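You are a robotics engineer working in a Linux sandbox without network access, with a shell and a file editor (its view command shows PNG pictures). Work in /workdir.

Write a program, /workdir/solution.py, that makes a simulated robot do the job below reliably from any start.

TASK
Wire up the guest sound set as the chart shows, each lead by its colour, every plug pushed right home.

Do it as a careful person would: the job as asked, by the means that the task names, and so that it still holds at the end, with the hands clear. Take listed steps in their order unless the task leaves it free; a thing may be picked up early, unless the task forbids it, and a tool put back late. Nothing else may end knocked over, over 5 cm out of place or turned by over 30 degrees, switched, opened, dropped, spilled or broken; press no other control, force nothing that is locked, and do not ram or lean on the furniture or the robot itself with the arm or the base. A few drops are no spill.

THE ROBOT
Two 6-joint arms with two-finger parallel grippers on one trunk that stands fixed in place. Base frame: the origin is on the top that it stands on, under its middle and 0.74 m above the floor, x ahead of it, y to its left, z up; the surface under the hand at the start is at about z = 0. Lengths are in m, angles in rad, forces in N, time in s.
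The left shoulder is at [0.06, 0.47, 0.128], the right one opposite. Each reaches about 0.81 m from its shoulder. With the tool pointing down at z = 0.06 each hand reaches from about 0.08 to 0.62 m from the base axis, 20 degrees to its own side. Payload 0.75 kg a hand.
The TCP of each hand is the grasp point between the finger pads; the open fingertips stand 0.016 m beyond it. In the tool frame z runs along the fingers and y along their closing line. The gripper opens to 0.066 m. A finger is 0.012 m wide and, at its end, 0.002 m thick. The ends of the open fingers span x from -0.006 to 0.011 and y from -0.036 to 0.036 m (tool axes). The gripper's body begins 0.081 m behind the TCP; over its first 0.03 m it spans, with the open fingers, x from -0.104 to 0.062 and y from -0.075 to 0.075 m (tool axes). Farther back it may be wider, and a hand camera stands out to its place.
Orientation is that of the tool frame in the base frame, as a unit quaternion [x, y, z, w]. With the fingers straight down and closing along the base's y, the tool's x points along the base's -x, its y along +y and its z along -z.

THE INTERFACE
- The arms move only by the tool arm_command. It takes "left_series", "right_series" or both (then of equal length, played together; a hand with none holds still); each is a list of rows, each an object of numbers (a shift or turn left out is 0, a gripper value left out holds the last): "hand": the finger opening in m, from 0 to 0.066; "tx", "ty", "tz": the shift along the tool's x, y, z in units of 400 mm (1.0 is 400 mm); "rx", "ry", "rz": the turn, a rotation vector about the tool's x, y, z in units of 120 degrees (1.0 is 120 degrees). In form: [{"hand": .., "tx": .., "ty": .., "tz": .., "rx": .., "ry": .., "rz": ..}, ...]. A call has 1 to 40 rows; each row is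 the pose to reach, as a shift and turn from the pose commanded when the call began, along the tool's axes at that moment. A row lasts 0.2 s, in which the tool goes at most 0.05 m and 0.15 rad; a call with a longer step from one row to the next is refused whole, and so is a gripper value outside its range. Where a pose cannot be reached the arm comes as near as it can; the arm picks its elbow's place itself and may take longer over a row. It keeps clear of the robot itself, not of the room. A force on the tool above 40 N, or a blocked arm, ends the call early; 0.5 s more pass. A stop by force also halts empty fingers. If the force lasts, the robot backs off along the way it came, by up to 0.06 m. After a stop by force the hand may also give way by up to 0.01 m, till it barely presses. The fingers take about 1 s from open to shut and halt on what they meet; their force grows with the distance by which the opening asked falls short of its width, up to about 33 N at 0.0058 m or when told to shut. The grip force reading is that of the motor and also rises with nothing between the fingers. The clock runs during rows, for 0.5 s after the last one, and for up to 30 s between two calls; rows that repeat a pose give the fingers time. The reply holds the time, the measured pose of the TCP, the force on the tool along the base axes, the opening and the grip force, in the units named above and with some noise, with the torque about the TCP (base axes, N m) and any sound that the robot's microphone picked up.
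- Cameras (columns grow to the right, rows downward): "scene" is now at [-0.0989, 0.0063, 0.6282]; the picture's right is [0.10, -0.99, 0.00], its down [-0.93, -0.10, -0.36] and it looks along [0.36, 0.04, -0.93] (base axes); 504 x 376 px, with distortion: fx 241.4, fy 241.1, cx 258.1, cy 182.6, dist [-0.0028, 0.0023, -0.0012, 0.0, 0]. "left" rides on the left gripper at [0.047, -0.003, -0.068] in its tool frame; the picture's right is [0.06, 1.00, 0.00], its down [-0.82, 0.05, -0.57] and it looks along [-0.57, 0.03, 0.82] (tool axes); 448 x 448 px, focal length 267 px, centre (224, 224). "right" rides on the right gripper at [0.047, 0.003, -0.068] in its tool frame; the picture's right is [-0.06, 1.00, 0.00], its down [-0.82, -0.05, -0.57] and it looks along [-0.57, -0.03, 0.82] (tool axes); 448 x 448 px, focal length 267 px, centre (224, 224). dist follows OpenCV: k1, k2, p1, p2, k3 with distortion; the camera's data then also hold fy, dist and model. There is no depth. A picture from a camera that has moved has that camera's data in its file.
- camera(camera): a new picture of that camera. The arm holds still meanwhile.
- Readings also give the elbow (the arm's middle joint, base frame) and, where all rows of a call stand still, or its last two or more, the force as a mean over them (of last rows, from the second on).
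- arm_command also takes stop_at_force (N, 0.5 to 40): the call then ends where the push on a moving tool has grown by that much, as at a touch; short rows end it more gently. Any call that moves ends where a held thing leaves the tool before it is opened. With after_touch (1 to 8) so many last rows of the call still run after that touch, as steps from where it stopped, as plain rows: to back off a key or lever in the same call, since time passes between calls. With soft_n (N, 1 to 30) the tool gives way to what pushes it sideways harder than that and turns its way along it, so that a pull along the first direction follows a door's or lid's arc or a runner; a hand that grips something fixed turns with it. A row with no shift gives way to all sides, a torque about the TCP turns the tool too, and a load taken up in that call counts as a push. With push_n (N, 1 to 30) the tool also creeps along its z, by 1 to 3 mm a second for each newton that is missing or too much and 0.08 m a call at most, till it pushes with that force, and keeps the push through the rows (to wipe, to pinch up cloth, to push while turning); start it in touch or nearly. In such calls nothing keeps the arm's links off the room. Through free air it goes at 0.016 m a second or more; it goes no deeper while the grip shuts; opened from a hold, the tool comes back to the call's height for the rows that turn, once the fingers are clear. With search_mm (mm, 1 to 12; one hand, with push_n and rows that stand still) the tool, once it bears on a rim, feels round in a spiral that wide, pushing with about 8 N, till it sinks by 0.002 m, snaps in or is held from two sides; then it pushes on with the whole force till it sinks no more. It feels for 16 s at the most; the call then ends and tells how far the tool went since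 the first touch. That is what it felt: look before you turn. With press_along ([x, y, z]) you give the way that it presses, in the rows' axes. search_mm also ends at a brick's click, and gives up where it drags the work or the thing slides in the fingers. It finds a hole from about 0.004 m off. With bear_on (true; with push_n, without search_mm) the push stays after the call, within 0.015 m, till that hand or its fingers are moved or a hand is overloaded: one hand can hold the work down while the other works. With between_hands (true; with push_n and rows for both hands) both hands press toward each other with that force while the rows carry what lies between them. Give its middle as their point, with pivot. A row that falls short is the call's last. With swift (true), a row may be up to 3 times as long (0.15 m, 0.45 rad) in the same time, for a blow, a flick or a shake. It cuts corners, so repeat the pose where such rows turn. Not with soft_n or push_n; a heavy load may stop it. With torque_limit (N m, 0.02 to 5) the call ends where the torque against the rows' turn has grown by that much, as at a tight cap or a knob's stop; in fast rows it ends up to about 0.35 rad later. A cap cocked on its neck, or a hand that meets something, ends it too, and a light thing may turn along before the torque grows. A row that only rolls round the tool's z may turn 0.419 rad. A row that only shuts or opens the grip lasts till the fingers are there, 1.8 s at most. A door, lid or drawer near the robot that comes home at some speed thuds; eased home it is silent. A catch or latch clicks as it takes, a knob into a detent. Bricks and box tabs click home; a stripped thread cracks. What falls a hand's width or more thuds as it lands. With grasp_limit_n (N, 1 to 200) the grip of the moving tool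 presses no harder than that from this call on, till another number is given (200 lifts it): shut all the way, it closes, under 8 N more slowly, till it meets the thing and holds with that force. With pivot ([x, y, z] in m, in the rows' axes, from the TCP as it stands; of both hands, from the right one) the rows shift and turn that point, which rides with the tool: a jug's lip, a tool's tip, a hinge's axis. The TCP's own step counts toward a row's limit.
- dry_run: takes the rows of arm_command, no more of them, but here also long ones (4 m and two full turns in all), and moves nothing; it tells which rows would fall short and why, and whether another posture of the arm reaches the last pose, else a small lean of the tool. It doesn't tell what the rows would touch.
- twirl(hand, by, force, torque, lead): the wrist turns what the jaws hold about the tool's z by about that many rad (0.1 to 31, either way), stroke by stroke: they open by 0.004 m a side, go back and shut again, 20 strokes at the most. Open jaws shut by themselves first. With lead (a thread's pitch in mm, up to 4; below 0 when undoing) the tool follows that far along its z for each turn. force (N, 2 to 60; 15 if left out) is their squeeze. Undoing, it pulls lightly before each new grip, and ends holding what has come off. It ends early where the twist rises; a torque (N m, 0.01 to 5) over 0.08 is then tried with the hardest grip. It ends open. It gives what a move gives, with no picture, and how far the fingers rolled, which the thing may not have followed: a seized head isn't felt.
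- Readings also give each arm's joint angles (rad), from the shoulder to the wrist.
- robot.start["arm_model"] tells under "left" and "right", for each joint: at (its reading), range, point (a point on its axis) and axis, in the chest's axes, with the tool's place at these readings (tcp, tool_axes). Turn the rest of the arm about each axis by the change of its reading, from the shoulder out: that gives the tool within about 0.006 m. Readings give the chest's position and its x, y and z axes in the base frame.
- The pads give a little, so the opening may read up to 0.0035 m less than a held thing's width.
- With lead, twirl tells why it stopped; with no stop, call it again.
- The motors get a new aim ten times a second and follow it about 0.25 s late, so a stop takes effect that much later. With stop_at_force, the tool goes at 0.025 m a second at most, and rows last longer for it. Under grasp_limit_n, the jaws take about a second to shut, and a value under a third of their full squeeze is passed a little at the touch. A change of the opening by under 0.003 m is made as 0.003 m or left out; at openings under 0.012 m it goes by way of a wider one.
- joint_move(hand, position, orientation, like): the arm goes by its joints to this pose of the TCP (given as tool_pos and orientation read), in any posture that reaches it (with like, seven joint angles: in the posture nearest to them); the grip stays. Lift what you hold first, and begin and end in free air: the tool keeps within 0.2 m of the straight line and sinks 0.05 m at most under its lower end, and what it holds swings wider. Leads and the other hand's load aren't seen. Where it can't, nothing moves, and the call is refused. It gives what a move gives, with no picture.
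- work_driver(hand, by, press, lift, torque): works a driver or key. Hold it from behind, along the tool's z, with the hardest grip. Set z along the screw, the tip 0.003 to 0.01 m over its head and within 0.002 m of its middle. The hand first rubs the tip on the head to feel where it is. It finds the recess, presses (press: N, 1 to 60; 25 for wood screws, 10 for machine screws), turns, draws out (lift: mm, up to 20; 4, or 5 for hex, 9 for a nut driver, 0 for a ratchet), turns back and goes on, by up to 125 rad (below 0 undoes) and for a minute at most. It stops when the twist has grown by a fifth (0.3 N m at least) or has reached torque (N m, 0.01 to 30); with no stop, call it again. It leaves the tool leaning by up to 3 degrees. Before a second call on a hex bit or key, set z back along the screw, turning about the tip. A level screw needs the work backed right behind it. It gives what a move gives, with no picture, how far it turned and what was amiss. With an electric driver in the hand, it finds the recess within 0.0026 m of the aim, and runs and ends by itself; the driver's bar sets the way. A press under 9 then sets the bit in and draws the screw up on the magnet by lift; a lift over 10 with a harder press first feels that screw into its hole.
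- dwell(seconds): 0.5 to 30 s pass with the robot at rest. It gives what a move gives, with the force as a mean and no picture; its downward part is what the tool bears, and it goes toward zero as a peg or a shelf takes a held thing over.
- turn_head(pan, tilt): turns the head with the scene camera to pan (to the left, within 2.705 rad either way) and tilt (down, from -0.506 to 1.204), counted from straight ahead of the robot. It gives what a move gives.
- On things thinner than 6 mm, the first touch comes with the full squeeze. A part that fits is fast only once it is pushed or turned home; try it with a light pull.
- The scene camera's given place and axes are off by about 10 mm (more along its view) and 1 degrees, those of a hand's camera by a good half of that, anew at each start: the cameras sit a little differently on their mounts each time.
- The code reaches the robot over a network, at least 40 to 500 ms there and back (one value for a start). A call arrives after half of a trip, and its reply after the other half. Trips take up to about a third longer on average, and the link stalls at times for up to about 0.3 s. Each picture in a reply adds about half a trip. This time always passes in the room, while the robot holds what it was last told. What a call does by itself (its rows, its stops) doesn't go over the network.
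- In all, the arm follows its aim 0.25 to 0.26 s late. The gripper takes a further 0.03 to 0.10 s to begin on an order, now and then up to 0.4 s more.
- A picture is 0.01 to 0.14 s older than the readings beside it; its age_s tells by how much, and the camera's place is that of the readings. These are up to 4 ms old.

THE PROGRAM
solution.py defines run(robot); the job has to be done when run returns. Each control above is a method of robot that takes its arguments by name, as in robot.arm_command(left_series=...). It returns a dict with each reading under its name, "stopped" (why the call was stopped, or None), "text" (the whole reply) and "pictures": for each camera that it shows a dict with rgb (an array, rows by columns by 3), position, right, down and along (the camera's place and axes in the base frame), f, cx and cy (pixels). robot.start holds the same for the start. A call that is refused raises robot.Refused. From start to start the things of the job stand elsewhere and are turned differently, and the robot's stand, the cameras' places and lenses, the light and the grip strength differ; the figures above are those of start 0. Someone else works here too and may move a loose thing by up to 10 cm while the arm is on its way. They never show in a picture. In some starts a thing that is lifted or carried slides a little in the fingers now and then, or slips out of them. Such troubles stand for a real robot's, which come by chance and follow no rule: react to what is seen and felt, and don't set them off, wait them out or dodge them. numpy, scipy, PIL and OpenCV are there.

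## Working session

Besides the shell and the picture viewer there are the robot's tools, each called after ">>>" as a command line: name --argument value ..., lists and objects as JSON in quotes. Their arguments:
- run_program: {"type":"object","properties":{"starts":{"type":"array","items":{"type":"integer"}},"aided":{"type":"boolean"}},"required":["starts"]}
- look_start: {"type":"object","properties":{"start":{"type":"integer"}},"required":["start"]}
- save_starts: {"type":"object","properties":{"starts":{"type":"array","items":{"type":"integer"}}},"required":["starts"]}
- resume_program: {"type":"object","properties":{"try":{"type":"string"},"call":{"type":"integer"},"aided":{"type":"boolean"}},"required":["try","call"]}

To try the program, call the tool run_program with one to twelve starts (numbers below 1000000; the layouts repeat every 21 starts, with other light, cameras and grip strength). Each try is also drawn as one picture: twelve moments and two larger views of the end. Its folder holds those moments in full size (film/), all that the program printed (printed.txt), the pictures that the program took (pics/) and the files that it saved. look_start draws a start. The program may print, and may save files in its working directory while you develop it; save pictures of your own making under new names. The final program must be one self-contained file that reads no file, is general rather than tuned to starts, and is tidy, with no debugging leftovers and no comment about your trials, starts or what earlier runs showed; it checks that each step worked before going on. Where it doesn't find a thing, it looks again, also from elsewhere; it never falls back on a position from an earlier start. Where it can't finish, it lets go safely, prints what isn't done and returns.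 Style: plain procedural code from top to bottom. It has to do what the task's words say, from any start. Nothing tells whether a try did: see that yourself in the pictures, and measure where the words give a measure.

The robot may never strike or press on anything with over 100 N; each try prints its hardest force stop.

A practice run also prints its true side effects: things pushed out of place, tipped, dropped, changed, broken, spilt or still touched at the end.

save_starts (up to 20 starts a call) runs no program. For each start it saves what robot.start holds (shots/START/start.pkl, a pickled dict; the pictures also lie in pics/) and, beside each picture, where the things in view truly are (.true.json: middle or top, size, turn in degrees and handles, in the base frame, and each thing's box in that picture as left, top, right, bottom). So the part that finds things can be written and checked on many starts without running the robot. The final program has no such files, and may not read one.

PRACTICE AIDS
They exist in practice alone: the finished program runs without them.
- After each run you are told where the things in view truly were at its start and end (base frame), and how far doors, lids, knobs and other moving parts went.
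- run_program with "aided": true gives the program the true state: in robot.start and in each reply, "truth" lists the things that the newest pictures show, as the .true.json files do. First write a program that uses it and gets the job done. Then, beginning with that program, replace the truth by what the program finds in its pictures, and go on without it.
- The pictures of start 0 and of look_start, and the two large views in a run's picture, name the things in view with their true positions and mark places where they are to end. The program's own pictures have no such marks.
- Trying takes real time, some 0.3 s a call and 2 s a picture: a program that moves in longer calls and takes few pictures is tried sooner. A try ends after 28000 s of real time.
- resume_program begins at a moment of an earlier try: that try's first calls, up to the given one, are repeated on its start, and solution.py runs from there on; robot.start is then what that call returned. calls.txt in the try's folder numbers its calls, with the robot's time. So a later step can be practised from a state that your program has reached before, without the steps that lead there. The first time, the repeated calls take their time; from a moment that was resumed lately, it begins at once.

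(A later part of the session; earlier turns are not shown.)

>>> run_program --starts '[991001,991002,991003,991004,991005,991006,991007,991008,991009,991010,991011,991012]'

```text
start 991001: the program ran to its end; ended at 828 s after 473 calls; force stops 0; side effects: none; picture: runs/067_start991001/film.png
truly, at the start (base frame, m): yellow lead middle [0.103, 0.204, 0.003]; yellow plug middle [0.1, 0.06, 0.006], turned -173.0 degrees; yellow plug middle [0.141, 0.065, 0.006], turned -173.0 degrees; red lead middle [0.26, 0.219, 0.003]; red plug middle [0.214, 0.074, 0.007], turned 171.0 degrees; red plug middle [0.255, 0.067, 0.007], turned 171.0 degrees; blue lead middle [0.235, -0.183, 0.004]; blue plug middle [0.2, -0.038, 0.007], turned 11.0 degrees; blue plug middle [0.242, -0.03, 0.007], turned 11.0 degrees; purple lead middle [0.191, -0.237, 0.003]; purple plug middle [0.11, -0.122, 0.006], turned 27.0 degrees; purple plug middle [0.147, -0.103, 0.006], turned 27.0 degrees; mic preamp middle [0.358, 0.196, 0.037], turned -88.0 degrees; audio interface middle [0.346, 0.008, 0.039], turned -96.0 degrees; headphone amp middle [0.373, -0.182, 0.037], turned -86.0 degrees; wiring chart middle [0.537, 0.036, 0.139], turned -88.0 degrees
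truly, at the end (base frame, m): yellow lead middle [0.189, 0.211, 0.012]; yellow plug middle [0.318, 0.097, 0.03], turned -90.0 degrees; yellow plug middle [0.318, 0.337, 0.03], turned -90.0 degrees; red lead middle [0.19, 0.142, 0.014]; red plug middle [0.326, 0.042, 0.03], turned -90.0 degrees; red plug middle [0.326, 0.196, 0.03], turned -90.0 degrees; blue lead middle [0.182, -0.093, 0.013]; blue plug middle [0.326, -0.018, 0.03], turned -90.0 degrees; blue plug middle [0.326, -0.18, 0.03], turned -90.0 degrees; purple lead middle [0.19, -0.194, 0.013]; purple plug middle [0.315, -0.073, 0.03], turned -89.0 degrees; purple plug middle [0.316, -0.312, 0.03], turned -90.0 degrees; jingle player middle [0.381, 0.337, 0.032], turned -90.0 degrees; field recorder middle [0.381, -0.312, 0.031], turned -90.0 degrees; mic preamp middle [0.381, 0.196, 0.037], turned -90.0 degrees; headphone amp middle [0.381, -0.18, 0.037], turned -90.0 degrees

start 991002: the program ran to its end; ended at 794 s after 503 calls; force stops 0; side effects: none; picture: runs/067_start991002/film.png
truly, at the start (base frame, m): yellow lead middle [0.129, 0.25, 0.003]; yellow plug middle [0.134, 0.106, 0.006], turned -170.0 degrees; yellow plug middle [0.175, 0.113, 0.006], turned -170.0 degrees; red lead middle [0.231, 0.188, 0.003]; red plug middle [0.248, 0.038, 0.007], turned -166.0 degrees; red plug middle [0.288, 0.048, 0.007], turned -165.0 degrees; blue lead middle [0.217, -0.299, 0.003]; blue plug middle [0.23, -0.148, 0.007], turned -13.0 degrees; blue plug middle [0.272, -0.157, 0.007], turned -13.0 degrees; purple lead middle [0.107, -0.198, 0.003]; purple plug middle [0.096, -0.057, 0.006], turned -4.0 degrees; purple plug middle [0.138, -0.061, 0.006], turned -4.0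 degrees; mic preamp middle [0.322, 0.21, 0.037], turned -88.0 degrees; audio interface middle [0.379, 0.014, 0.039], turned -90.0 degrees; jingle player middle [0.366, 0.334, 0.032], turned -85.0 degrees; headphone amp middle [0.359, -0.178, 0.037], turned -99.0 degrees
truly, at the end (base frame, m): yellow lead middle [0.189, 0.218, 0.012]; yellow plug middle [0.318, 0.099, 0.03], turned -90.0 degrees; yellow plug middle [0.318, 0.334, 0.03], turned -90.0 degrees; red lead middle [0.181, 0.124, 0.013]; red plug middle [0.326, 0.044, 0.03], turned -90.0 degrees; red plug middle [0.326, 0.207, 0.03], turned -90.0 degrees; blue lead middle [0.191, -0.121, 0.014]; blue plug middle [0.326, -0.016, 0.03], turned -90.0 degrees; blue plug middle [0.325, -0.181, 0.03], turned -90.0 degrees; purple lead middle [0.191, -0.189, 0.012]; purple plug middle [0.315, -0.071, 0.03], turned -90.0 degrees; purple plug middle [0.315, -0.324, 0.03], turned -93.0 degrees; jingle player middle [0.381, 0.334, 0.032], turned -90.0 degrees; field recorder middle [0.381, -0.325, 0.031], turned -90.0 degrees; mic preamp middle [0.381, 0.207, 0.037], turned -90.0 degrees; headphone amp middle [0.381, -0.181, 0.037], turned -90.0 degrees

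start 991003: the program ran to its end; ended at 669 s after 492 calls; force stops 0; side effects: none; picture: runs/067_start991003/film.png
truly, at the start (base frame, m): yellow lead middle [0.152, 0.25, 0.005]; yellow plug middle [0.093, 0.123, 0.006], turned 168.0 degrees; yellow plug middle [0.134, 0.104, 0.006], turned 174.0 degrees; red lead middle [0.187, 0.213, 0.004]; red plug middle [0.225, 0.067, 0.007], turned -160.0 degrees; red plug middle [0.264, 0.082, 0.007], turned -155.0 degrees; blue lead middle [0.278, -0.223, 0.005]; blue plug middle [0.252, -0.078, 0.007], turned 10.0 degrees; blue plug middle [0.294, -0.07, 0.007], turned 10.0 degrees; purple lead middle [0.167, -0.169, 0.003]; purple plug middle [0.098, -0.046, 0.006], turned 21.0 degrees; purple plug middle [0.137, -0.031, 0.006], turned 21.0 degrees; mic preamp middle [0.368, 0.188, 0.037], turned -90.0 degrees; headphone amp middle [0.363, -0.184, 0.037], turned -98.0 degrees; audio interface middle [0.379, 0.006, 0.039], turned -89.0 degrees; jingle player middle [0.354, 0.314, 0.032], turned -90.0 degrees
truly, at the end (base frame, m): yellow lead middle [0.187, 0.205, 0.012]; yellow plug middle [0.318, 0.091, 0.03], turned -90.0 degrees; yellow plug middle [0.318, 0.314, 0.03], turned -90.0 degrees; red lead middle [0.18, 0.113, 0.013]; red plug middle [0.326, 0.036, 0.03], turned -90.0 degrees; red plug middle [0.326, 0.188, 0.03], turned -90.0 degrees; blue lead middle [0.181, -0.098, 0.016]; blue plug middle [0.326, -0.024, 0.03], turned -90.0 degrees; blue plug middle [0.326, -0.188, 0.03], turned -90.0 degrees; purple lead middle [0.189, -0.198, 0.013]; purple plug middle [0.316, -0.079, 0.03], turned -90.0 degrees; purple plug middle [0.316, -0.315, 0.03], turned -90.0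 degrees; jingle player middle [0.381, 0.314, 0.032], turned -90.0 degrees; field recorder middle [0.381, -0.315, 0.031], turned -90.0 degrees; mic preamp middle [0.381, 0.188, 0.037], turned -90.0 degrees; headphone amp middle [0.381, -0.188, 0.037], turned -90.0 degrees

start 991004: the program ran to its end; ended at 673 s after 505 calls; force stops 0; side effects: none; picture: runs/067_start991004/film.png
truly, at the start (base frame, m): yellow lead middle [0.159, 0.226, 0.003]; yellow plug middle [0.14, 0.083, 0.006], turned -179.0 degrees; yellow plug middle [0.182, 0.084, 0.006], turned -179.0 degrees; red lead middle [0.253, 0.255, 0.003]; red plug middle [0.22, 0.107, 0.007], turned 175.0 degrees; red plug middle [0.261, 0.103, 0.007], turned 175.0 degrees; blue lead middle [0.181, -0.188, 0.004]; blue plug middle [0.214, -0.041, 0.007], turned -15.0 degrees; blue plug middle [0.253, -0.054, 0.007], turned -21.0 degrees; purple lead middle [0.124, -0.131, 0.004]; purple plug middle [0.078, 0.003, 0.006], turned 11.0 degrees; purple plug middle [0.12, 0.01, 0.006], turned 7.0 degrees; mic preamp middle [0.333, 0.211, 0.037], turned -79.0 degrees; headphone amp middle [0.344, -0.188, 0.037], turned -83.0 degrees; audio interface middle [0.354, 0.015, 0.039], turned -85.0 degrees; wiring chart middle [0.542, 0.006, 0.139], turned -89.0 degrees
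truly, at the end (base frame, m): yellow lead middle [0.19, 0.223, 0.012]; yellow plug middle [0.318, 0.1, 0.03], turned -90.0 degrees; yellow plug middle [0.318, 0.344, 0.03], turned -90.0 degrees; red lead middle [0.182, 0.129, 0.013]; red plug middle [0.326, 0.045, 0.03], turned -90.0 degrees; red plug middle [0.325, 0.216, 0.03], turned -90.0 degrees; blue lead middle [0.23, -0.17, 0.015]; blue plug middle [0.326, -0.015, 0.03], turned -90.0 degrees; blue plug middle [0.325, -0.187, 0.03], turned -90.0 degrees; purple lead middle [0.213, -0.19, 0.02]; purple plug middle [0.316, -0.07, 0.03], turned -90.0 degrees; purple plug middle [0.316, -0.322, 0.03], turned -90.0 degrees; jingle player middle [0.381, 0.344, 0.032], turned -90.0 degrees; field recorder middle [0.381, -0.322, 0.031], turned -90.0 degrees; mic preamp middle [0.381, 0.216, 0.037], turned -90.0 degrees; headphone amp middle [0.381, -0.187, 0.037], turned -90.0 degrees

start 991005: the program ran to its end; ended at 732 s after 458 calls; force stops 0; side effects: none; picture: runs/067_start991005/film.png
truly, at the start (base frame, m): yellow lead middle [0.128, 0.241, 0.003]; yellow plug middle [0.102, 0.1, 0.006], turned 178.0 degrees; yellow plug middle [0.143, 0.098, 0.006], turned 178.0 degrees; red lead middle [0.226, 0.307, 0.003]; red plug middle [0.216, 0.156, 0.007], turned -176.0 degrees; red plug middle [0.257, 0.159, 0.007], turned -176.0 degrees; blue lead middle [0.208, -0.204, 0.003]; blue plug middle [0.198, -0.05, 0.007], turned -14.0 degrees; blue plug middle [0.239, -0.06, 0.007], turned -14.0 degrees; purple lead middle [0.077, -0.259, 0.003]; purple plug middle [0.128, -0.128, 0.006], turned -30.0 degrees; purple plug middle [0.165, -0.149, 0.006], turned -30.0 degrees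; mic preamp middle [0.363, 0.205, 0.037], turned -91.0 degrees; audio interface middle [0.361, 0.018, 0.039], turned -86.0 degrees; wiring chart middle [0.542, 0.01, 0.139], turned -90.0 degrees; headphone amp middle [0.346, -0.191, 0.037], turned -92.0 degrees
truly, at the end (base frame, m): yellow lead middle [0.188, 0.218, 0.012]; yellow plug middle [0.318, 0.104, 0.03], turned -90.0 degrees; yellow plug middle [0.318, 0.329, 0.03], turned -90.0 degrees; red lead middle [0.181, 0.128, 0.013]; red plug middle [0.326, 0.049, 0.03], turned -90.0 degrees; red plug middle [0.326, 0.203, 0.03], turned -90.0 degrees; blue lead middle [0.183, -0.11, 0.014]; blue plug middle [0.326, -0.011, 0.03], turned -90.0 degrees; blue plug middle [0.326, -0.191, 0.03], turned -90.0 degrees; purple lead middle [0.193, -0.197, 0.012]; purple plug middle [0.315, -0.066, 0.029], turned -90.0 degrees; purple plug middle [0.315, -0.325, 0.03], turned -90.0 degrees; field recorder middle [0.381, -0.325, 0.031], turned -90.0 degrees; jingle player middle [0.381, 0.329, 0.032], turned -90.0 degrees; mic preamp middle [0.381, 0.203, 0.037], turned -90.0 degrees; headphone amp middle [0.381, -0.191, 0.037], turned -90.0 degrees

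start 991006: the program ran to its end; ended at 797 s after 477 calls; force stops 0; side effects: none; picture: runs/067_start991006/film.png
truly, at the start (base frame, m): yellow lead middle [0.124, 0.243, 0.003]; yellow plug middle [0.127, 0.099, 0.006], turned -170.0 degrees; yellow plug middle [0.168, 0.106, 0.006], turned -170.0 degrees; red lead middle [0.228, 0.233, 0.003]; red plug middle [0.214, 0.082, 0.007], turned -177.0 degrees; red plug middle [0.256, 0.084, 0.007], turned -177.0 degrees; blue lead middle [0.2, -0.196, 0.004]; blue plug middle [0.167, -0.042, 0.007], turned 7.0 degrees; blue plug middle [0.21, -0.051, 0.007], turned 5.0 degrees; purple lead middle [0.253, -0.315, 0.003]; purple plug middle [0.237, -0.177, 0.006], turned -8.0 degrees; purple plug middle [0.278, -0.175, 0.006], turned 0.0 degrees; mic preamp middle [0.38, 0.205, 0.037], turned -90.0 degrees; audio interface middle [0.343, 0.01, 0.039], turned -86.0 degrees; wiring chart middle [0.544, 0.037, 0.139], turned -89.0 degrees; headphone amp middle [0.37, -0.18, 0.037], turned -86.0 degrees
truly, at the end (base frame, m): yellow lead middle [0.191, 0.218, 0.012]; yellow plug middle [0.318, 0.094, 0.03], turned -90.0 degrees; yellow plug middle [0.318, 0.341, 0.03], turned -90.0 degrees; red lead middle [0.181, 0.122, 0.013]; red plug middle [0.326, 0.039, 0.03], turned -90.0 degrees; red plug middle [0.326, 0.205, 0.03], turned -90.0 degrees; blue lead middle [0.181, -0.1, 0.013]; blue plug middle [0.326, -0.021, 0.03], turned -90.0 degrees; blue plug middle [0.326, -0.18, 0.03], turned -90.0 degrees; purple lead middle [0.192, -0.203, 0.013]; purple plug middle [0.315, -0.076, 0.03], turned -90.0 degrees; purple plug middle [0.316, -0.328, 0.03], turned -90.0 degrees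; jingle player middle [0.381, 0.341, 0.032], turned -90.0 degrees; field recorder middle [0.381, -0.328, 0.031], turned -90.0 degrees; mic preamp middle [0.381, 0.205, 0.037], turned -90.0 degrees; headphone amp middle [0.381, -0.18, 0.037], turned -90.0 degrees

start 991007: the program ran to its end; ended at 586 s after 447 calls; force stops 0; side effects: none; picture: runs/067_start991007/film.png
truly, at the start (base frame, m): yellow lead middle [0.079, 0.2, 0.003]; yellow plug middle [0.112, 0.06, 0.006], turned -158.0 degrees; yellow plug middle [0.151, 0.075, 0.006], turned -158.0 degrees; red lead middle [0.265, 0.301, 0.003]; red plug middle [0.215, 0.158, 0.007], turned 169.0 degrees; red plug middle [0.256, 0.15, 0.007], turned 169.0 degrees; blue lead middle [0.255, -0.216, 0.003]; blue plug middle [0.212, -0.074, 0.007], turned 16.0 degrees; blue plug middle [0.253, -0.062, 0.007], turned 16.0 degrees; purple lead middle [0.172, -0.218, 0.003]; purple plug middle [0.1, -0.097, 0.006], turned 22.0 degrees; purple plug middle [0.139, -0.081, 0.006], turned 22.0 degrees; headphone amp middle [0.375, -0.186, 0.037], turned -92.0 degrees; audio interface middle [0.352, 0.011, 0.039], turned -85.0 degrees; mic preamp middle [0.368, 0.206, 0.037], turned -94.0 degrees; field recorder middle [0.351, -0.316, 0.031], turned -89.0 degrees
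truly, at the end (base frame, m): yellow lead middle [0.189, 0.211, 0.012]; yellow plug middle [0.318, 0.098, 0.03], turned -90.0 degrees; yellow plug middle [0.318, 0.335, 0.03], turned -90.0 degrees; red lead middle [0.191, 0.145, 0.014]; red plug middle [0.326, 0.043, 0.03], turned -90.0 degrees; red plug middle [0.326, 0.205, 0.03], turned -90.0 degrees; blue lead middle [0.182, -0.094, 0.013]; blue plug middle [0.326, -0.017, 0.03], turned -90.0 degrees; blue plug middle [0.326, -0.186, 0.03], turned -90.0 degrees; purple lead middle [0.19, -0.195, 0.013]; purple plug middle [0.315, -0.073, 0.03], turned -90.0 degrees; purple plug middle [0.315, -0.315, 0.03], turned -90.0 degrees; jingle player middle [0.381, 0.335, 0.032], turned -90.0 degrees; field recorder middle [0.381, -0.315, 0.031], turned -90.0 degrees; mic preamp middle [0.381, 0.205, 0.037], turned -90.0 degrees; headphone amp middle [0.381, -0.186, 0.037], turned -90.0 degrees

start 991008: the program ran to its end; ended at 783 s after 482 calls; force stops 0; side effects: none; picture: runs/067_start991008/film.png
truly, at the start (base frame, m): yellow lead middle [0.212, 0.251, 0.003]; yellow plug middle [0.115, 0.142, 0.006], turned 150.0 degrees; yellow plug middle [0.152, 0.122, 0.006], turned 150.0 degrees; red lead middle [0.26, 0.212, 0.004]; red plug middle [0.208, 0.071, 0.007], turned 163.0 degrees; red plug middle [0.249, 0.06, 0.007], turned 169.0 degrees; blue lead middle [0.191, -0.174, 0.005]; blue plug middle [0.203, -0.022, 0.007], turned -11.0 degrees; blue plug middle [0.244, -0.032, 0.007], turned -11.0 degrees; purple lead middle [0.178, -0.191, 0.004]; purple plug middle [0.103, -0.07, 0.006], turned 21.0 degrees; purple plug middle [0.142, -0.056, 0.006], turned 24.0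 degrees; headphone amp middle [0.347, -0.182, 0.037], turned -97.0 degrees; mic preamp middle [0.369, 0.197, 0.037], turned -100.0 degrees; audio interface middle [0.339, 0.008, 0.039], turned -89.0 degrees; wiring chart middle [0.547, 0.0, 0.139], turned -89.0 degrees
truly, at the end (base frame, m): yellow lead middle [0.252, 0.242, 0.014]; yellow plug middle [0.318, 0.091, 0.03], turned -91.0 degrees; yellow plug middle [0.318, 0.355, 0.03], turned -89.0 degrees; red lead middle [0.245, 0.163, 0.014]; red plug middle [0.326, 0.036, 0.03], turned -90.0 degrees; red plug middle [0.326, 0.192, 0.03], turned -90.0 degrees; blue lead middle [0.194, -0.145, 0.013]; blue plug middle [0.326, -0.025, 0.03], turned -90.0 degrees; blue plug middle [0.326, -0.182, 0.03], turned -90.0 degrees; purple lead middle [0.19, -0.19, 0.014]; purple plug middle [0.315, -0.08, 0.03], turned -90.0 degrees; purple plug middle [0.316, -0.311, 0.03], turned -90.0 degrees; jingle player middle [0.381, 0.355, 0.032], turned -90.0 degrees; field recorder middle [0.381, -0.311, 0.031], turned -90.0 degrees; headphone amp middle [0.381, -0.182, 0.037], turned -90.0 degrees; mic preamp middle [0.381, 0.193, 0.037], turned -90.0 degrees

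start 991009: the program ran to its end; ended at 636 s after 466 calls; force stops 0; side effects: none; picture: runs/067_start991009/film.png
truly, at the start (base frame, m): yellow lead middle [0.19, 0.209, 0.004]; yellow plug middle [0.102, 0.095, 0.006], turned 150.0 degrees; yellow plug middle [0.138, 0.075, 0.006], turned 152.0 degrees; red lead middle [0.253, 0.261, 0.004]; red plug middle [0.232, 0.115, 0.007], turned 175.0 degrees; red plug middle [0.27, 0.107, 0.007], turned -180.0 degrees; blue lead middle [0.211, -0.218, 0.003]; blue plug middle [0.21, -0.066, 0.007], turned -7.0 degrees; blue plug middle [0.252, -0.072, 0.007], turned -7.0 degrees; purple lead middle [0.14, -0.178, 0.003]; purple plug middle [0.095, -0.044, 0.006], turned 10.0 degrees; purple plug middle [0.136, -0.037, 0.006], turned 10.0 degrees; mic preamp middle [0.358, 0.21, 0.037], turned -97.0 degrees; headphone amp middle [0.376, -0.173, 0.037], turned -89.0 degrees; audio interface middle [0.355, 0.018, 0.039], turned -84.0 degrees; wiring chart middle [0.542, 0.01, 0.139], turned -90.0 degrees
truly, at the end (base frame, m): yellow lead middle [0.256, 0.241, 0.018]; yellow plug middle [0.318, 0.106, 0.03], turned -90.0 degrees; yellow plug middle [0.318, 0.336, 0.03], turned -90.0 degrees; red lead middle [0.25, 0.175, 0.017]; red plug middle [0.326, 0.051, 0.03], turned -90.0 degrees; red plug middle [0.326, 0.208, 0.03], turned -90.0 degrees; blue lead middle [0.19, -0.112, 0.015]; blue plug middle [0.326, -0.01, 0.03], turned -90.0 degrees; blue plug middle [0.326, -0.172, 0.03], turned -90.0 degrees; purple lead middle [0.189, -0.175, 0.013]; purple plug middle [0.315, -0.065, 0.031], turned -90.0 degrees; purple plug middle [0.316, -0.3, 0.03], turned -90.0 degrees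; jingle player middle [0.381, 0.336, 0.032], turned -90.0 degrees; field recorder middle [0.381, -0.3, 0.031], turned -90.0 degrees; mic preamp middle [0.381, 0.208, 0.037], turned -90.0 degrees; headphone amp middle [0.381, -0.172, 0.037], turned -90.0 degrees

start 991010: the program ran to its end; ended at 640 s after 479 calls; force stops 0; side effects: none; picture: runs/067_start991010/film.png
truly, at the start (base frame, m): yellow lead middle [0.23, 0.246, 0.003]; yellow plug middle [0.144, 0.127, 0.006], turned 151.0 degrees; yellow plug middle [0.179, 0.114, 0.006], turned 149.0 degrees; red lead middle [0.262, 0.192, 0.004]; red plug middle [0.234, 0.04, 0.007], turned 179.0 degrees; red plug middle [0.276, 0.043, 0.007], turned 174.0 degrees; blue lead middle [0.261, -0.299, 0.003]; blue plug middle [0.226, -0.156, 0.007], turned 15.0 degrees; blue plug middle [0.267, -0.145, 0.007], turned 15.0 degrees; purple lead middle [0.082, -0.225, 0.003]; purple plug middle [0.126, -0.09, 0.006], turned -26.0 degrees; purple plug middle [0.163, -0.109, 0.006], turned -26.0 degrees; headphone amp middle [0.374, -0.179, 0.037], turned -90.0 degrees; mic preamp middle [0.359, 0.2, 0.037], turned -78.0 degrees; audio interface middle [0.38, 0.01, 0.039], turned -90.0 degrees; wiring chart middle [0.539, 0.0, 0.139], turned -90.0 degrees
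truly, at the end (base frame, m): yellow lead middle [0.266, 0.253, 0.013]; yellow plug middle [0.318, 0.095, 0.03], turned -90.0 degrees; yellow plug middle [0.318, 0.333, 0.03], turned -88.0 degrees; red lead middle [0.256, 0.199, 0.026]; red plug middle [0.326, 0.04, 0.03], turned -91.0 degrees; red plug middle [0.326, 0.206, 0.03], turned -90.0 degrees; blue lead middle [0.182, -0.091, 0.013]; blue plug middle [0.326, -0.02, 0.03], turned -90.0 degrees; blue plug middle [0.326, -0.18, 0.03], turned -90.0 degrees; purple lead middle [0.194, -0.209, 0.012]; purple plug middle [0.315, -0.075, 0.03], turned -90.0 degrees; purple plug middle [0.315, -0.343, 0.03], turned -92.0 degrees; field recorder middle [0.381, -0.344, 0.031], turned -90.0 degrees; jingle player middle [0.381, 0.334, 0.032], turned -90.0 degrees; mic preamp middle [0.381, 0.206, 0.037], turned -90.0 degrees; headphone amp middle [0.381, -0.18, 0.037], turned -90.0 degrees

start 991011: the program ran to its end; ended at 753 s after 513 calls; force stops 0; side effects: none; picture: runs/067_start991011/film.png
truly, at the start (base frame, m): yellow lead middle [0.189, 0.186, 0.003]; yellow plug middle [0.116, 0.069, 0.006], turned 144.0 degrees; yellow plug middle [0.149, 0.044, 0.006], turned 144.0 degrees; red lead middle [0.261, 0.361, 0.003]; red plug middle [0.237, 0.211, 0.007], turned 179.0 degrees; red plug middle [0.279, 0.21, 0.007], turned 179.0 degrees; blue lead middle [0.237, -0.149, 0.003]; blue plug middle [0.227, 0.002, 0.007], turned -4.0 degrees; blue plug middle [0.269, -0.001, 0.007], turned -4.0 degrees; purple lead middle [0.085, -0.179, 0.003]; purple plug middle [0.132, -0.046, 0.006], turned -28.0 degrees; purple plug middle [0.169, -0.066, 0.006], turned -28.0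 degrees; jingle player middle [0.366, 0.423, 0.032], turned -87.0 degrees; mic preamp middle [0.358, 0.292, 0.037], turned -83.0 degrees; field recorder middle [0.366, -0.235, 0.031], turned -98.0 degrees; audio interface middle [0.359, 0.101, 0.039], turned -92.0 degrees
truly, at the end (base frame, m): yellow lead middle [0.19, 0.297, 0.012]; yellow plug middle [0.318, 0.184, 0.03], turned -90.0 degrees; yellow plug middle [0.318, 0.424, 0.03], turned -90.0 degrees; red lead middle [0.181, 0.21, 0.013]; red plug middle [0.326, 0.129, 0.03], turned -90.0 degrees; red plug middle [0.326, 0.295, 0.03], turned -90.0 degrees; blue lead middle [0.181, -0.01, 0.013]; blue plug middle [0.326, 0.069, 0.03], turned -90.0 degrees; blue plug middle [0.326, -0.091, 0.03], turned -90.0 degrees; purple lead middle [0.192, -0.113, 0.012]; purple plug middle [0.315, 0.014, 0.029], turned -90.0 degrees; purple plug middle [0.315, -0.238, 0.03], turned -90.0 degrees; jingle player middle [0.381, 0.424, 0.032], turned -90.0 degrees; mic preamp middle [0.381, 0.294, 0.037], turned -90.0 degrees; field recorder middle [0.381, -0.238, 0.031], turned -90.0 degrees; audio interface middle [0.381, 0.099, 0.039], turned -90.0 degrees

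start 991012: the program ran to its end; ended at 686 s after 462 calls; force stops 0; side effects: none; picture: runs/067_start991012/film.png
truly, at the start (base frame, m): yellow lead middle [0.226, 0.295, 0.003]; yellow plug middle [0.145, 0.176, 0.006], turned 155.0 degrees; yellow plug middle [0.183, 0.158, 0.006], turned 155.0 degrees; red lead middle [0.288, 0.298, 0.035]; red plug middle [0.233, 0.164, 0.007], turned 171.0 degrees; red plug middle [0.275, 0.158, 0.007], turned 171.0 degrees; blue lead middle [0.17, -0.26, 0.003]; blue plug middle [0.238, -0.124, 0.007], turned -35.0 degrees; blue plug middle [0.273, -0.148, 0.007], turned -35.0 degrees; purple lead middle [0.084, -0.223, 0.003]; purple plug middle [0.103, -0.083, 0.006], turned -16.0 degrees; purple plug middle [0.143, -0.094, 0.006], turned -16.0 degrees; mic preamp middle [0.368, 0.203, 0.037], turned -95.0 degrees; audio interface middle [0.38, 0.01, 0.039], turned -90.0 degrees; wiring chart middle [0.542, 0.01, 0.139], turned -90.0 degrees; headphone amp middle [0.368, -0.179, 0.037], turned -91.0 degrees
truly, at the end (base frame, m): yellow lead middle [0.189, 0.213, 0.015]; yellow plug middle [0.318, 0.095, 0.03], turned -90.0 degrees; yellow plug middle [0.318, 0.332, 0.03], turned -89.0 degrees; red lead middle [0.207, 0.179, 0.016]; red plug middle [0.326, 0.04, 0.03], turned -90.0 degrees; red plug middle [0.326, 0.2, 0.03], turned -90.0 degrees; blue lead middle [0.19, -0.123, 0.014]; blue plug middle [0.326, -0.02, 0.03], turned -90.0 degrees; blue plug middle [0.326, -0.18, 0.03], turned -90.0 degrees; purple lead middle [0.19, -0.188, 0.013]; purple plug middle [0.315, -0.075, 0.03], turned -90.0 degrees; purple plug middle [0.315, -0.315, 0.03], turned -90.0 degrees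; jingle player middle [0.381, 0.332, 0.032], turned -90.0 degrees; field recorder middle [0.381, -0.315, 0.031], turned -90.0 degrees; mic preamp middle [0.381, 0.2, 0.037], turned -90.0 degrees; headphone amp middle [0.381, -0.18, 0.037], turned -90.0 degrees
```

```bash
cd /workdir; sed -n 1,420p solution.py
```

```text
"""Wires up the guest sound set: four leads, eight plugs, each steered home by the hand's camera."""

from itertools import cycle, islice, product
from types import SimpleNamespace

import cv2
import numpy as np
from scipy.spatial.transform import Rotation

UP = np.array([0.0, 0.0, 1.0])
JOINTS = [0, 1, 3, 4, 5, 6]
DEAD_BAND = np.array([0.0062, 0.0098, 0.0068, 0.0026, 0.0017, 0.0056])
STIFFNESS = np.array([80.0, 200.0, 220.0, 42.0, 60.0, 20.0])
FINGER = np.array([[-0.0161, 0.0046, -0.03], [0.0007, 0.0, 0.016], [0.011, 0.0, 0.016], [0.0181, 0.0171, -0.02]])
PAD = np.array([0.006, 0.0, 0.016])
TRAVEL_HEIGHTS = {False: (0.09, 0.13, 0.2), True: (0.06, 0.085, 0.12)}
ELBOW_ROOM, ELBOW_BEND = 0.105, 0.75
HEAD_POSES = ((0.0, 1.08), (0.15, 0.95), (-0.15, 1.18), (-0.1, 0.85))
# Where a hand looks for plugs: so far before the interface, so far to its own side, and its heading in degrees.
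LOOKOUTS = ((0.11, 0.22, -90), (0.2, 0.18, 10), (0.2, 0.05, -10), (0.05, 0.1, -130),
            (0.1, 0.1, 70), (0.11, -0.02, -90), (0.2, -0.15, -20))
EMPTY_GAP = 0.002
FOLLOW_THROUGH, HARDEST = 12.0, 33.0
SLACK_CORD = 0.45
MOUTH = 0.0025

# A box's frame: the middle of its front's lower edge, x into the box. Sockets are (label, y, kind).
BOX_DEPTH, BOX_ROUNDING, SOCKET_HEIGHT = 0.1, 0.0055, 0.0304
BOXES = {
    "jingle player": dict(paint="grey", push=12, width=0.11, height=0.0603, ring=0.00955, sockets=[("OUT", 0.0, "mini")]),
    "mic preamp": dict(paint="green", push=12, width=0.09, height=0.063, ring=0.01015, sockets=[("OUT", 0.0, "jack")]),
    "audio interface": dict(paint="black", push=22, width=0.24, height=0.067, ring=0.01035, sockets=[
        ("AUX", 0.085, "mini"), ("MIC", 0.03, "jack"), ("PHONES", -0.03, "jack"), ("USB", -0.085, "flat")]),
    "headphone amp": dict(paint="orange", push=12, width=0.09, height=0.0635, ring=0.00995, sockets=[("IN", 0.0, "jack")]),
    "field recorder": dict(paint="grey", push=12, width=0.11, height=0.061, ring=0.01002, sockets=[("USB", 0.0, "flat")]),
}

# Where the chart draws the sockets, if its green panel is at -1 and its orange one at 1.
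CHART_SOCKETS = (-1.67, -1.0, -0.45, -0.16, 0.15, 0.43, 1.0, 1.67)

# A plug's frame: the middle of its barrel's front, x along the pin. Sizes across are half sizes.
# home: how far the barrel may seem to stand off its box when the plug is right in.
BARREL, RELIEF = 0.03, 0.01
KINDS = {
    "mini": SimpleNamespace(flat=False, across=(0.0059, 0.0059), pin=0.014, hole=(0.00219, 0.00219), home=0.0006),
    "jack": SimpleNamespace(flat=False, across=(0.00685, 0.00685), pin=0.03, hole=(0.00363, 0.00363), home=0.0007),
    "flat": SimpleNamespace(flat=True, across=(0.00895, 0.0056), pin=0.009, hole=(0.00663, 0.00281), home=0.001),
}

# hue: the way from the table's colour in (log red/green, log blue/green); tint: weights that bring the colour out;
# ink: the angle of that way, from the paper's colour, for its line on the chart.
COLOURS = {
    "red": SimpleNamespace(hue=(1.05, 0.24), tint=(1.0, -1.2, 0.0), ink=-0.03),
    "yellow": SimpleNamespace(hue=(0.0, -1.0), tint=(0.0, 1.0, -1.2), ink=-1.3),
    "blue": SimpleNamespace(hue=(-0.9, 0.87), tint=(-1.0, 0.0, 1.0), ink=1.98),
    "purple": SimpleNamespace(hue=(0.55, 1.34), tint=(0.0, -1.0, 1.0), ink=1.12),
}


class Trouble(Exception):
    """A step did not work out."""


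# ---------------------------------------------------------------- arms

def turn(vector):
    return cv2.Rodrigues(np.asarray(vector, float))[0]


def turn_of(matrix):
    return Rotation.from_matrix(matrix).as_rotvec()


def unit(vector):
    return vector / np.linalg.norm(vector, axis=-1, keepdims=True)


def level(heading):
    return np.array([np.cos(heading), np.sin(heading), 0.0])


def heading_of(vector):
    return np.arctan2(vector[1], vector[0])


def wrap(angle):
    return (angle + np.pi) % (2 * np.pi) - np.pi


def tool_axes(heading, tilt, lean=0.0):
    """Fingers down, tipped forward by tilt; lean moves the wrist to the right of the heading."""
    ahead, side = level(heading), level(heading + np.pi / 2)
    z = np.sin(tilt) * ahead - np.cos(tilt) * UP
    return turn(ahead * lean) @ np.column_stack([np.cross(side, z), side, z])


def new_arm(bot, name):
    model, chest = bot.robot.start["arm_model"][name], np.array(bot.robot.start["chest position"])
    return SimpleNamespace(
        name=name, side=1 if name == "left" else -1, band=DEAD_BAND, held=None, job=None, mount=None, wood=None, seen_at=None,
        slots=np.arange(6) + (0 if name == "left" else 6),
        at=np.array(model["at"])[JOINTS], range=np.array(model["range"])[JOINTS],
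        point=np.array(model["point"])[JOINTS] + chest, axis=unit(np.array(model["axis"])[JOINTS]),
        tcp=np.array(model["tcp"]) + chest,
        axes=Rotation.from_matrix(np.array(model["tool_axes"]).T).as_matrix())


def note(bot, reply):
    """Keeps the readings of a reply."""
    for arm in bot.arms.values():
        if arm.name + "_tool_pos" in reply:
            arm.q = np.array(reply[arm.name + "_joint angles"])[JOINTS]
            arm.p = np.array(reply[arm.name + "_tool_pos"])
            arm.R = Rotation.from_quat(reply[arm.name + "_orientation"]).as_matrix()
            arm.gap = reply[arm.name + "_finger_gap"]
            arm.force = np.array(reply[arm.name + "_contact_force"])
    bot.heard = str(reply.get("heard"))
    return reply


def forward(arm, q):
    """Tool place, tool axes, Jacobian and the joints' places at these joint angles."""
    R, t = np.eye(3), np.zeros(3)
    axes, points = np.empty((6, 3)), np.empty((6, 3))
    for i in range(6):
        axes[i], points[i] = R @ arm.axis[i], R @ arm.point[i] + t
        step = turn(axes[i] * (q[i] - arm.at[i]))
        R, t = step @ R, step @ (t - points[i]) + points[i]
    p = R @ arm.tcp + t
    return p, R @ arm.axes, np.vstack([np.cross(axes, p - points).T, axes.T]), points


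def true_joints(bot, arm):
    return arm.q + bot.state[arm.slots]


def tool_pose(bot, arm):
    return forward(arm, true_joints(bot, arm))[:2]


def inverse(arm, p, R, q):
    """Joint angles near q for a pose, or None."""
    q = q.copy()
    for _ in range(30):
        here, axes, jacobian, _ = forward(arm, q)
        miss = np.r_[p - here, turn_of(R @ axes.T)]
        if np.abs(miss).max() < 2e-5:
            return q if np.all((q > arm.range[:, 0] + 0.02) & (q < arm.range[:, 1] - 0.02)) else None
        step = np.linalg.solve(jacobian.T @ jacobian + 1e-6 * np.eye(6), jacobian.T @ miss)
        q += step / max(1.0, np.abs(step).max() / 0.4)
    return None


def sag(arm, q):
    """How far the motors' aims must lie off the joint angles to bear the arm's weight."""
    _, _, jacobian, points = forward(arm, q)
    axes = jacobian[3:].T
    lever = lambda joint, place: np.cross(axes[joint], place - points[joint])[2]
    hand = points[5]
    return np.array([0.0, 0.045 * lever(1, (points[2] + 2 * hand) / 3), 0.028 * lever(2, hand), 0.0, 0.0, 0.0])


def joint_path(arm, q, poses, step, wait=0):
    """Joint angles, one set a row, along straight lines through the poses; None if out of reach."""
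    p0, R0 = forward(arm, q)[:2]
    path = []
    for p, R in poses:
        swing = turn_of(R @ R0.T)
        count = int(max(1, np.ceil(np.linalg.norm(p - p0) / step), np.ceil(np.linalg.norm(swing) / 0.11)))
        for k in range(1, count + 1):
            last, q = q, inverse(arm, p0 + (p - p0) * k / count, turn(swing * k / count) @ R0, q)
            if q is None or np.abs(q - last).max() > 0.7:
                return None
            path.append(q)
        path += [q] * wait * (count > 1 and p is not poses[-1][0])
        p0, R0 = p, R
    return path


def row_to(origin, pose, grip):
    offset = origin[1].T @ (pose[0] - origin[0]) / 0.4
    swing = turn_of(origin[1].T @ pose[1]) / np.radians(120)
    row = dict(zip(("tx", "ty", "tz", "rx", "ry", "rz"), map(float, np.r_[offset, swing])))
    return row if grip is None else {**row, "hand": float(grip)}


def command(bot, arm, rows, **options):
    return note(bot, bot.robot.arm_command(**{arm.name + "_series": rows}, **options))


def drive(bot, arm, aims, grip=None, **options):
    """Takes the motors' aims through these joint angles; tells whether nothing stopped the arm."""
    pose_of = lambda q: forward(arm, q + sag(arm, q))[:2]
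    last, origin, rows = arm.aim, pose_of(arm.aim), []
    for aim in aims:
        before, after = pose_of(last), pose_of(aim)
        if np.linalg.norm(after[0] - before[0]) > 0.048 or np.linalg.norm(turn_of(after[1] @ before[1].T)) > 0.145:
            rows.append(row_to(origin, pose_of((last + aim) / 2), grip))
        rows.append(row_to(origin, after, grip))
        last = aim
    stopped = command(bot, arm, rows + rows[-1:], **options)["stopped"]
    arm.aim = arm.q if stopped else last
    return not stopped


def follow(bot, arm, path, grip, **options):
    """Plays a joint path. Each joint's aim leads it by the dead band of its friction, which is learnt on the way."""
    for first in range(0, len(path), 18):
        before = q = arm.q
        old = np.clip(arm.aim - q, -arm.band, arm.band)
        lead, aims = old, []
        for goal in np.array(path[first:first + 18]) - bot.state[arm.slots]:
            lead = np.where(np.abs(goal - q) > 0.0006, arm.band * np.sign(goal - q), lead)
            aims.append(goal + lead)
            q = goal
        if not drive(bot, arm, aims, grip, **options):
            return False
        if np.abs(q - before).max() < 0.08 and np.linalg.norm(arm.force) < 8:
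            learnt = arm.band + 0.35 * (q - arm.q) * np.sign(lead) * (lead * old < 0)
            arm.band = np.clip(learnt, 0.7 * DEAD_BAND, 1.7 * DEAD_BAND)
        stuck = np.abs(arm.q - before) < 0.0008
        arm.aim = arm.q + np.clip(lead + np.where(stuck, q - arm.q, 0.0), -arm.band, arm.band)
    return True


def move(bot, arm, poses, grip=None, step=0.035, wait=0, **options):
    """Goes along straight lines through the poses; tells whether nothing stopped it."""
    path = joint_path(arm, true_joints(bot, arm), poses, step, wait)
    if path is None:
        raise Trouble("a pose is out of the %s arm's reach" % arm.name)
    return follow(bot, arm, path, grip, **options)


def shift(bot, arm, by, **options):
    p, R = tool_pose(bot, arm)
    return move(bot, arm, [(p + by, R)], **options)


def set_grip(bot, arm, opening, force=200):
    command(bot, arm, [{"hand": float(opening)}], grasp_limit_n=force)


def spiral(arm, jacobian, way):
    """Changes of the motors' aims that take the tool round the line of its way, a little outward and back in."""
    angle = np.linspace(0, 6 * np.pi, 36)[:, None]
    shifts = 0.0018 * np.sin(angle / 6) * (np.cos(angle) * np.cross(way, UP) + np.sin(angle) * UP)
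    turns = np.linalg.solve(jacobian, np.c_[shifts, 0 * shifts].T).T
    return turns + arm.band * np.clip(np.gradient(turns, axis=0) / 0.0004, -1, 1)


def relax(bot, arm, way):
    """Takes the strain of a push off the joints; tells whether something snapped meanwhile.

    Near its limit the robot may drop its aim by itself, so a short step back first shows whether it still pushes.
    """
    strain, heard = arm.aim - arm.q, ""
    if np.abs(strain).max() > 0.11:
        drive(bot, arm, [arm.aim - 0.15 * strain])
        heard = bot.heard
        if arm.force @ way > -7 and np.abs(arm.aim - arm.q).max() > 0.05:
            arm.aim = arm.aim - strain
    drive(bot, arm, np.linspace(arm.aim, arm.q, 4)[1:])
    return "snap" in heard + bot.heard


def thrust(bot, arm, start, point, way, stride, far, most, mouth=-np.inf):
    """Pushes a point of the tool (tool frame) along a way that begins at a pose; tells whether something snapped.

    It ends with one firm stride after a snap, after going so far, or where the most force gets no farther. If it is
    held up before the mouth of a hole, it pushes lightly and feels round for it. The soft joints are aimed at the
    straight line, each strained by just its share of the force, so that the hand does not push sideways.
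    """
    def come():
        p, R = tool_pose(bot, arm)
        return (p + R @ point - start[0] - start[1] @ point) @ way

    done, force, snapped, bot.pushed = come(), 0.0, False, True
    for _ in range(40):
        q = inverse(arm, start[0] + (done + stride) * way, start[1], true_joints(bot, arm))
        if q is None:
            break
        jacobian = forward(arm, q)[2]
        strain = jacobian.T @ np.r_[way, np.cross(start[1] @ point, way)] * force / STIFFNESS
        leads = [arm.band * np.clip(2 * np.linalg.solve(jacobian, np.r_[way, 0.0, 0.0, 0.0]), -1, 1)]
        if done < mouth and force > 2.5:
            leads = spiral(arm, jacobian, way)
        free = drive(bot, arm, q - bot.state[arm.slots] + strain + leads)
        last, done, finished, snapped = done, come(), snapped, snapped or "snap" in bot.heard
        force = max(0.0, force + 3 * (last + stride - done) / stride)
        limit = FOLLOW_THROUGH if snapped else 8 if done < mouth else most
        if finished or not free or done > far or force > limit or np.linalg.norm(arm.force) > HARDEST:
            break
        if snapped:
            force = FOLLOW_THROUGH
    return relax(bot, arm, way) or snapped


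# ---------------------------------------------------------------- pictures

def make_view(picture):
    """A picture with its camera's place: R holds the picture's right, down and viewing direction."""
    rgb = picture["rgb"].astype(np.float32)
    axes = np.column_stack([picture["right"], picture["down"], picture["along"]])
    return SimpleNamespace(rgb=rgb, smooth=cv2.GaussianBlur(rgb, (0, 0), 0.7), f=picture["f"],
                           centre=np.array([picture["cx"], picture["cy"]]) - 0.5,
                           p=np.array(picture["position"], float), R=Rotation.from_matrix(axes).as_matrix())


def pixels(view, points):
    """Where points, given in the camera's own frame, show in the picture."""
    return points[..., :2] / np.maximum(points[..., 2:], 1e-3) * view.f + view.centre


def sample(image, uv):
    uv = uv.astype(np.float32)
    return cv2.remap(image, uv[..., 0], uv[..., 1], cv2.INTER_LINEAR, borderMode=cv2.BORDER_REPLICATE)


def in_picture(view, uv, border=2):
    rows, columns = view.rgb.shape[:2]
    return np.all((uv > border) & (uv < np.array([columns, rows]) - 1 - border), axis=-1)


def find_edges(image, uv, normals, reach, signed):
    """Offset (px) and strength of the best edge on each normal; signed edges fall along it."""
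    steps = np.arange(-reach - 1.5, reach + 1.51, 0.5)
    along = normals[:, ::-1] * [1, -1]
    line = uv[:, None] + steps[:, None] * normals[:, None]
    profile = sum(sample(image, line + k * along[:, None]) for k in (-1.0, 0.0, 1.0)) / 3
    fall = (profile[:, :-2] - profile[:, 2:]).reshape(len(uv), len(steps) - 2, -1)
    slope = np.maximum(fall.sum(2), 0) if signed else np.linalg.norm(fall, axis=2)
    peak = (slope[:, 1:-1] >= slope[:, :-2]) & (slope[:, 1:-1] > slope[:, 2:])
    score = peak * slope[:, 1:-1] * np.exp(-0.5 * (steps[2:-2] / (0.8 * reach + 0.5)) ** 2)
    k, n = score.argmax(1), np.arange(len(uv))
    a, b, c = slope[n, k], slope[n, k + 1], slope[n, k + 2]
    return steps[k + 2] + 0.25 * (a - c) / np.minimum(a - 2 * b + c, -1e-6), np.where(score[n, k] > 0, b, 0.0)


def fit_outline(view, outline, groups, start, prior, reaches, hidden=None):
    """Moves a model's parameters till its outline lies on the picture's edges.

    outline(x) gives, for each group, points and outward normals in the camera's frame and which of them
    count; a group is (image, signed, least edge strength, pixel noise). prior(x) gives further residuals.
    Returns the parameters, their covariance and each group's (points on an edge, points in view).
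    """
    x = np.array(start, float)
    for reach in reaches:
        marks, support = [], []
        for (points, normals, valid), (image, signed, least, noise) in zip(outline(x), groups):
            uv = pixels(view, points)
            normal = unit(pixels(view, points + 1e-4 * normals) - uv + 1e-12)
            valid = valid & in_picture(view, uv) & (points[:, 2] > 0.02)
            if hidden is not None:
                valid &= sample(hidden, uv[None])[0] < 0.01
            offset, strength = find_edges(image, uv, normal, reach, signed)
            weight = valid * np.clip(strength / least - 0.5, 0, 1)
            marks.append((uv + offset[:, None] * normal, normal, weight, np.full(len(uv), noise)))
            support.append((int(np.sum((weight > 0.3) & (np.abs(offset) < 0.5 + noise))), int(valid.sum())))
        goal, normal, weight, noise = (np.concatenate(part) for part in zip(*marks))

        def residuals(y):
            uv = pixels(view, np.concatenate([part[0] for part in outline(y)]))
            return np.r_[((uv - goal) * normal).sum(1) / noise, prior(y)]

        miss = residuals(x)
        jacobian = np.column_stack([(residuals(x + 1e-6 * e) - miss) / 1e-6 for e in np.eye(len(x))])
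        step = np.zeros(len(x))
        for _ in range(5):
            rest = (miss + jacobian @ step)[:len(goal)] * noise
            w = np.r_[weight / (1 + (rest / (0.3 * reach + 0.2)) ** 2) ** 2, np.ones(len(miss) - len(goal))]
            information = jacobian.T @ (jacobian * w[:, None])
            step = -np.linalg.solve(information, jacobian.T @ (w * miss))
        x += step
    return x, np.linalg.inv(information), support


def edge_grain(image, hidden):
    """The edges' directions as doubled angles, so that clutter cancels out."""
    gx, gy = np.atleast_3d(cv2.Sobel(image, -1, 1, 0) / 8, cv2.Sobel(image, -1, 0, 1) / 8)
    grain = np.dstack([(gx * gx - gy * gy).sum(2), 2 * (gx * gy).sum(2)])
    return grain * ((1 - hidden) / ((gx * gx + gy * gy).sum(2) + 0.06))[..., None]


def search_outline(view, grain, outline, mean, cov, count, keep=4):
    """The likeliest few parameter sets, by drawing ever closer round those that lie best on edges."""
    root, rng = np.linalg.cholesky(cov), np.random.default_rng(1)
    points, normals, valid = joined(outline(mean))
    valid = np.flatnonzero(valid & in_picture(view, pixels(view, points), -40))
    valid = valid[::1 + len(valid) // 130]
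    if len(valid) < 10:
        return [mean]
    uv = pixels(view, points[valid])
    normal = unit(pixels(view, (points + 1e-4 * normals)[valid]) - uv + 1e-12)
    want = np.column_stack([normal[:, 0] ** 2 - normal[:, 1] ** 2, 2 * normal[:, 0] * normal[:, 1]])
    slope = np.array([(joined(outline(mean + 1e-3 * column))[0] - points)[valid] / 1e-3 for column in root.T])
    spread = np.sqrt(((pixels(view, points[valid] + 0.01 * slope) - uv) ** 2).sum((0, 2)).mean()) / 0.01
    draws = 1.3 * rng.standard_normal((count, len(mean)))
    for blur in (4.0, 3.0, 2.3, 1.8, 1.4, 1.0):
        field = cv2.copyMakeBorder(cv2.GaussianBlur(grain, (0, 0), blur) * blur, 1, 1, 1, 1, cv2.BORDER_CONSTANT)
        moved = points[valid].astype(np.float32) + np.tensordot(draws.astype(np.float32), slope.astype(np.float32), 1)
        score = (sample(field, pixels(view, moved) + 1) * want).sum((1, 2)) - 0.25 * (draws ** 2).sum(1)
        best = draws[np.argsort(-score)[:200]]
        shake = rng.standard_normal((6000, len(mean))) * rng.uniform(0.3, 3, (6000, 1)) * min(0.3, blur / spread)
        draws = np.vstack([best, np.repeat(best, 30, axis=0) + shake])
    found = [best[0]]
    for draw in best:
        if len(found) < keep and all(np.abs(np.tensordot(draw - other, slope, 1)).max() > 0.004 for other in found):
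            found.append(draw)
    return [mean + root @ draw for draw in found]


def straight_edge(a, b, outward, count):
    """Points from a to b (camera frame) with the normals that show them as an outline."""
    points = a + (b - a) * ((np.arange(count) + 0.5) / count)[:, None]
    normal = unit(np.cross(a, b))
    return points, np.tile(normal * np.sign(normal @ outward), (count, 1)), np.ones(count, bool)


def joined(parts):
    return tuple(np.concatenate(part) for part in zip(*parts))
```

View /workdir/runs/067_start991010/film.png

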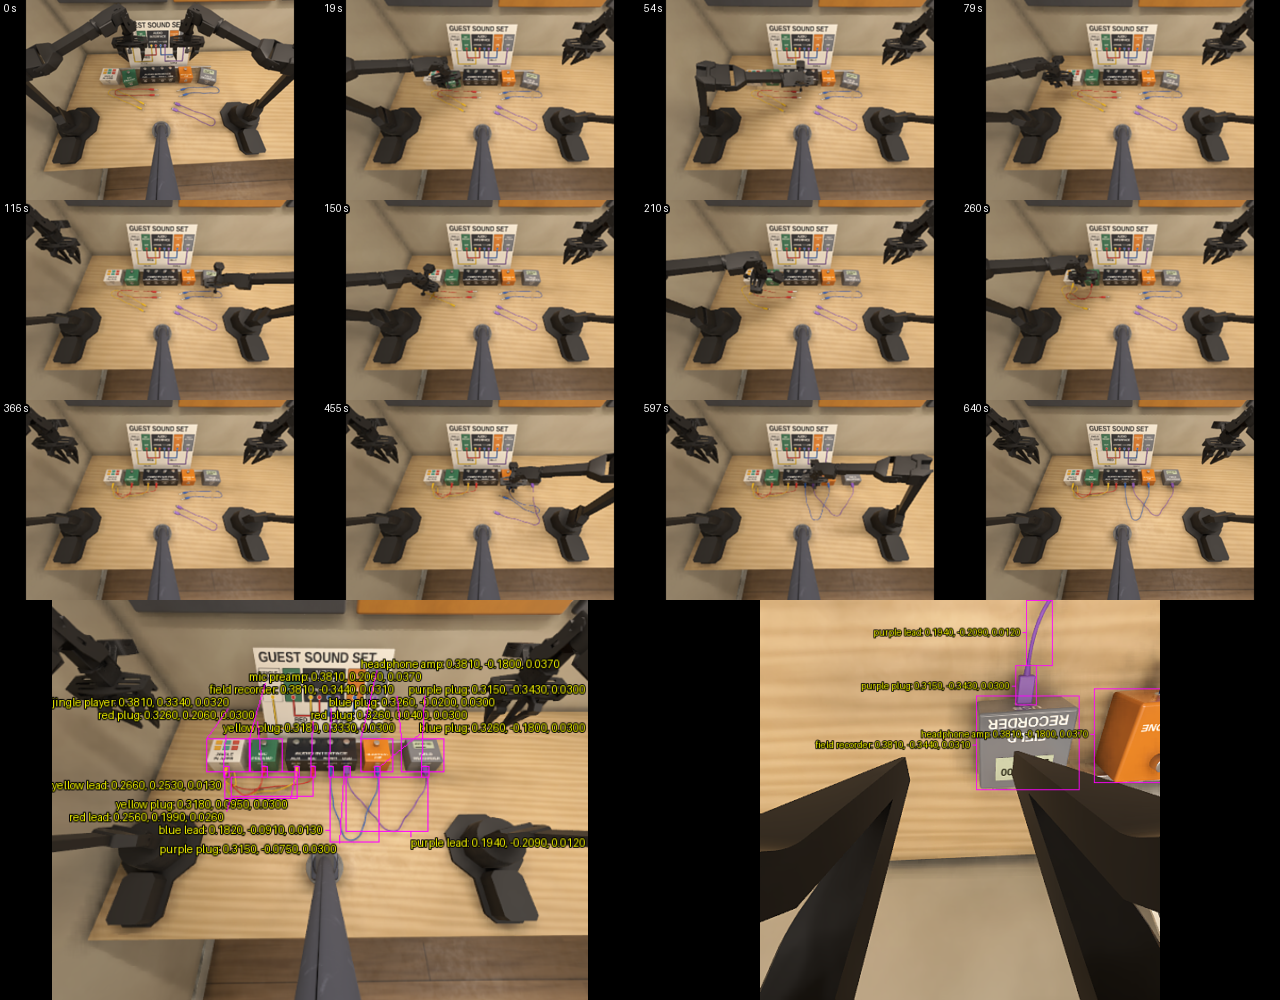

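```bash
cd /workdir; for d in runs/067_*; do echo "== $d"; cat $d/printed.txt; grep -ci "blocked" $d/calls.txt; done; head -5 runs/067_start991010/calls.txt
```

```text
== runs/067_start991001
0
== runs/067_start991002
0
== runs/067_start991003
0
== runs/067_start991004
0
== runs/067_start991005
0
== runs/067_start991006
0
== runs/067_start991007
0
== runs/067_start991008
0
== runs/067_start991009
0
== runs/067_start991010
0
== runs/067_start991011
0
== runs/067_start991012
0
1 3.4 s arm_command
2 7.0 s arm_command
3 8.1 s turn_head
4 8.2 s camera
5 11.5 s turn_head
```

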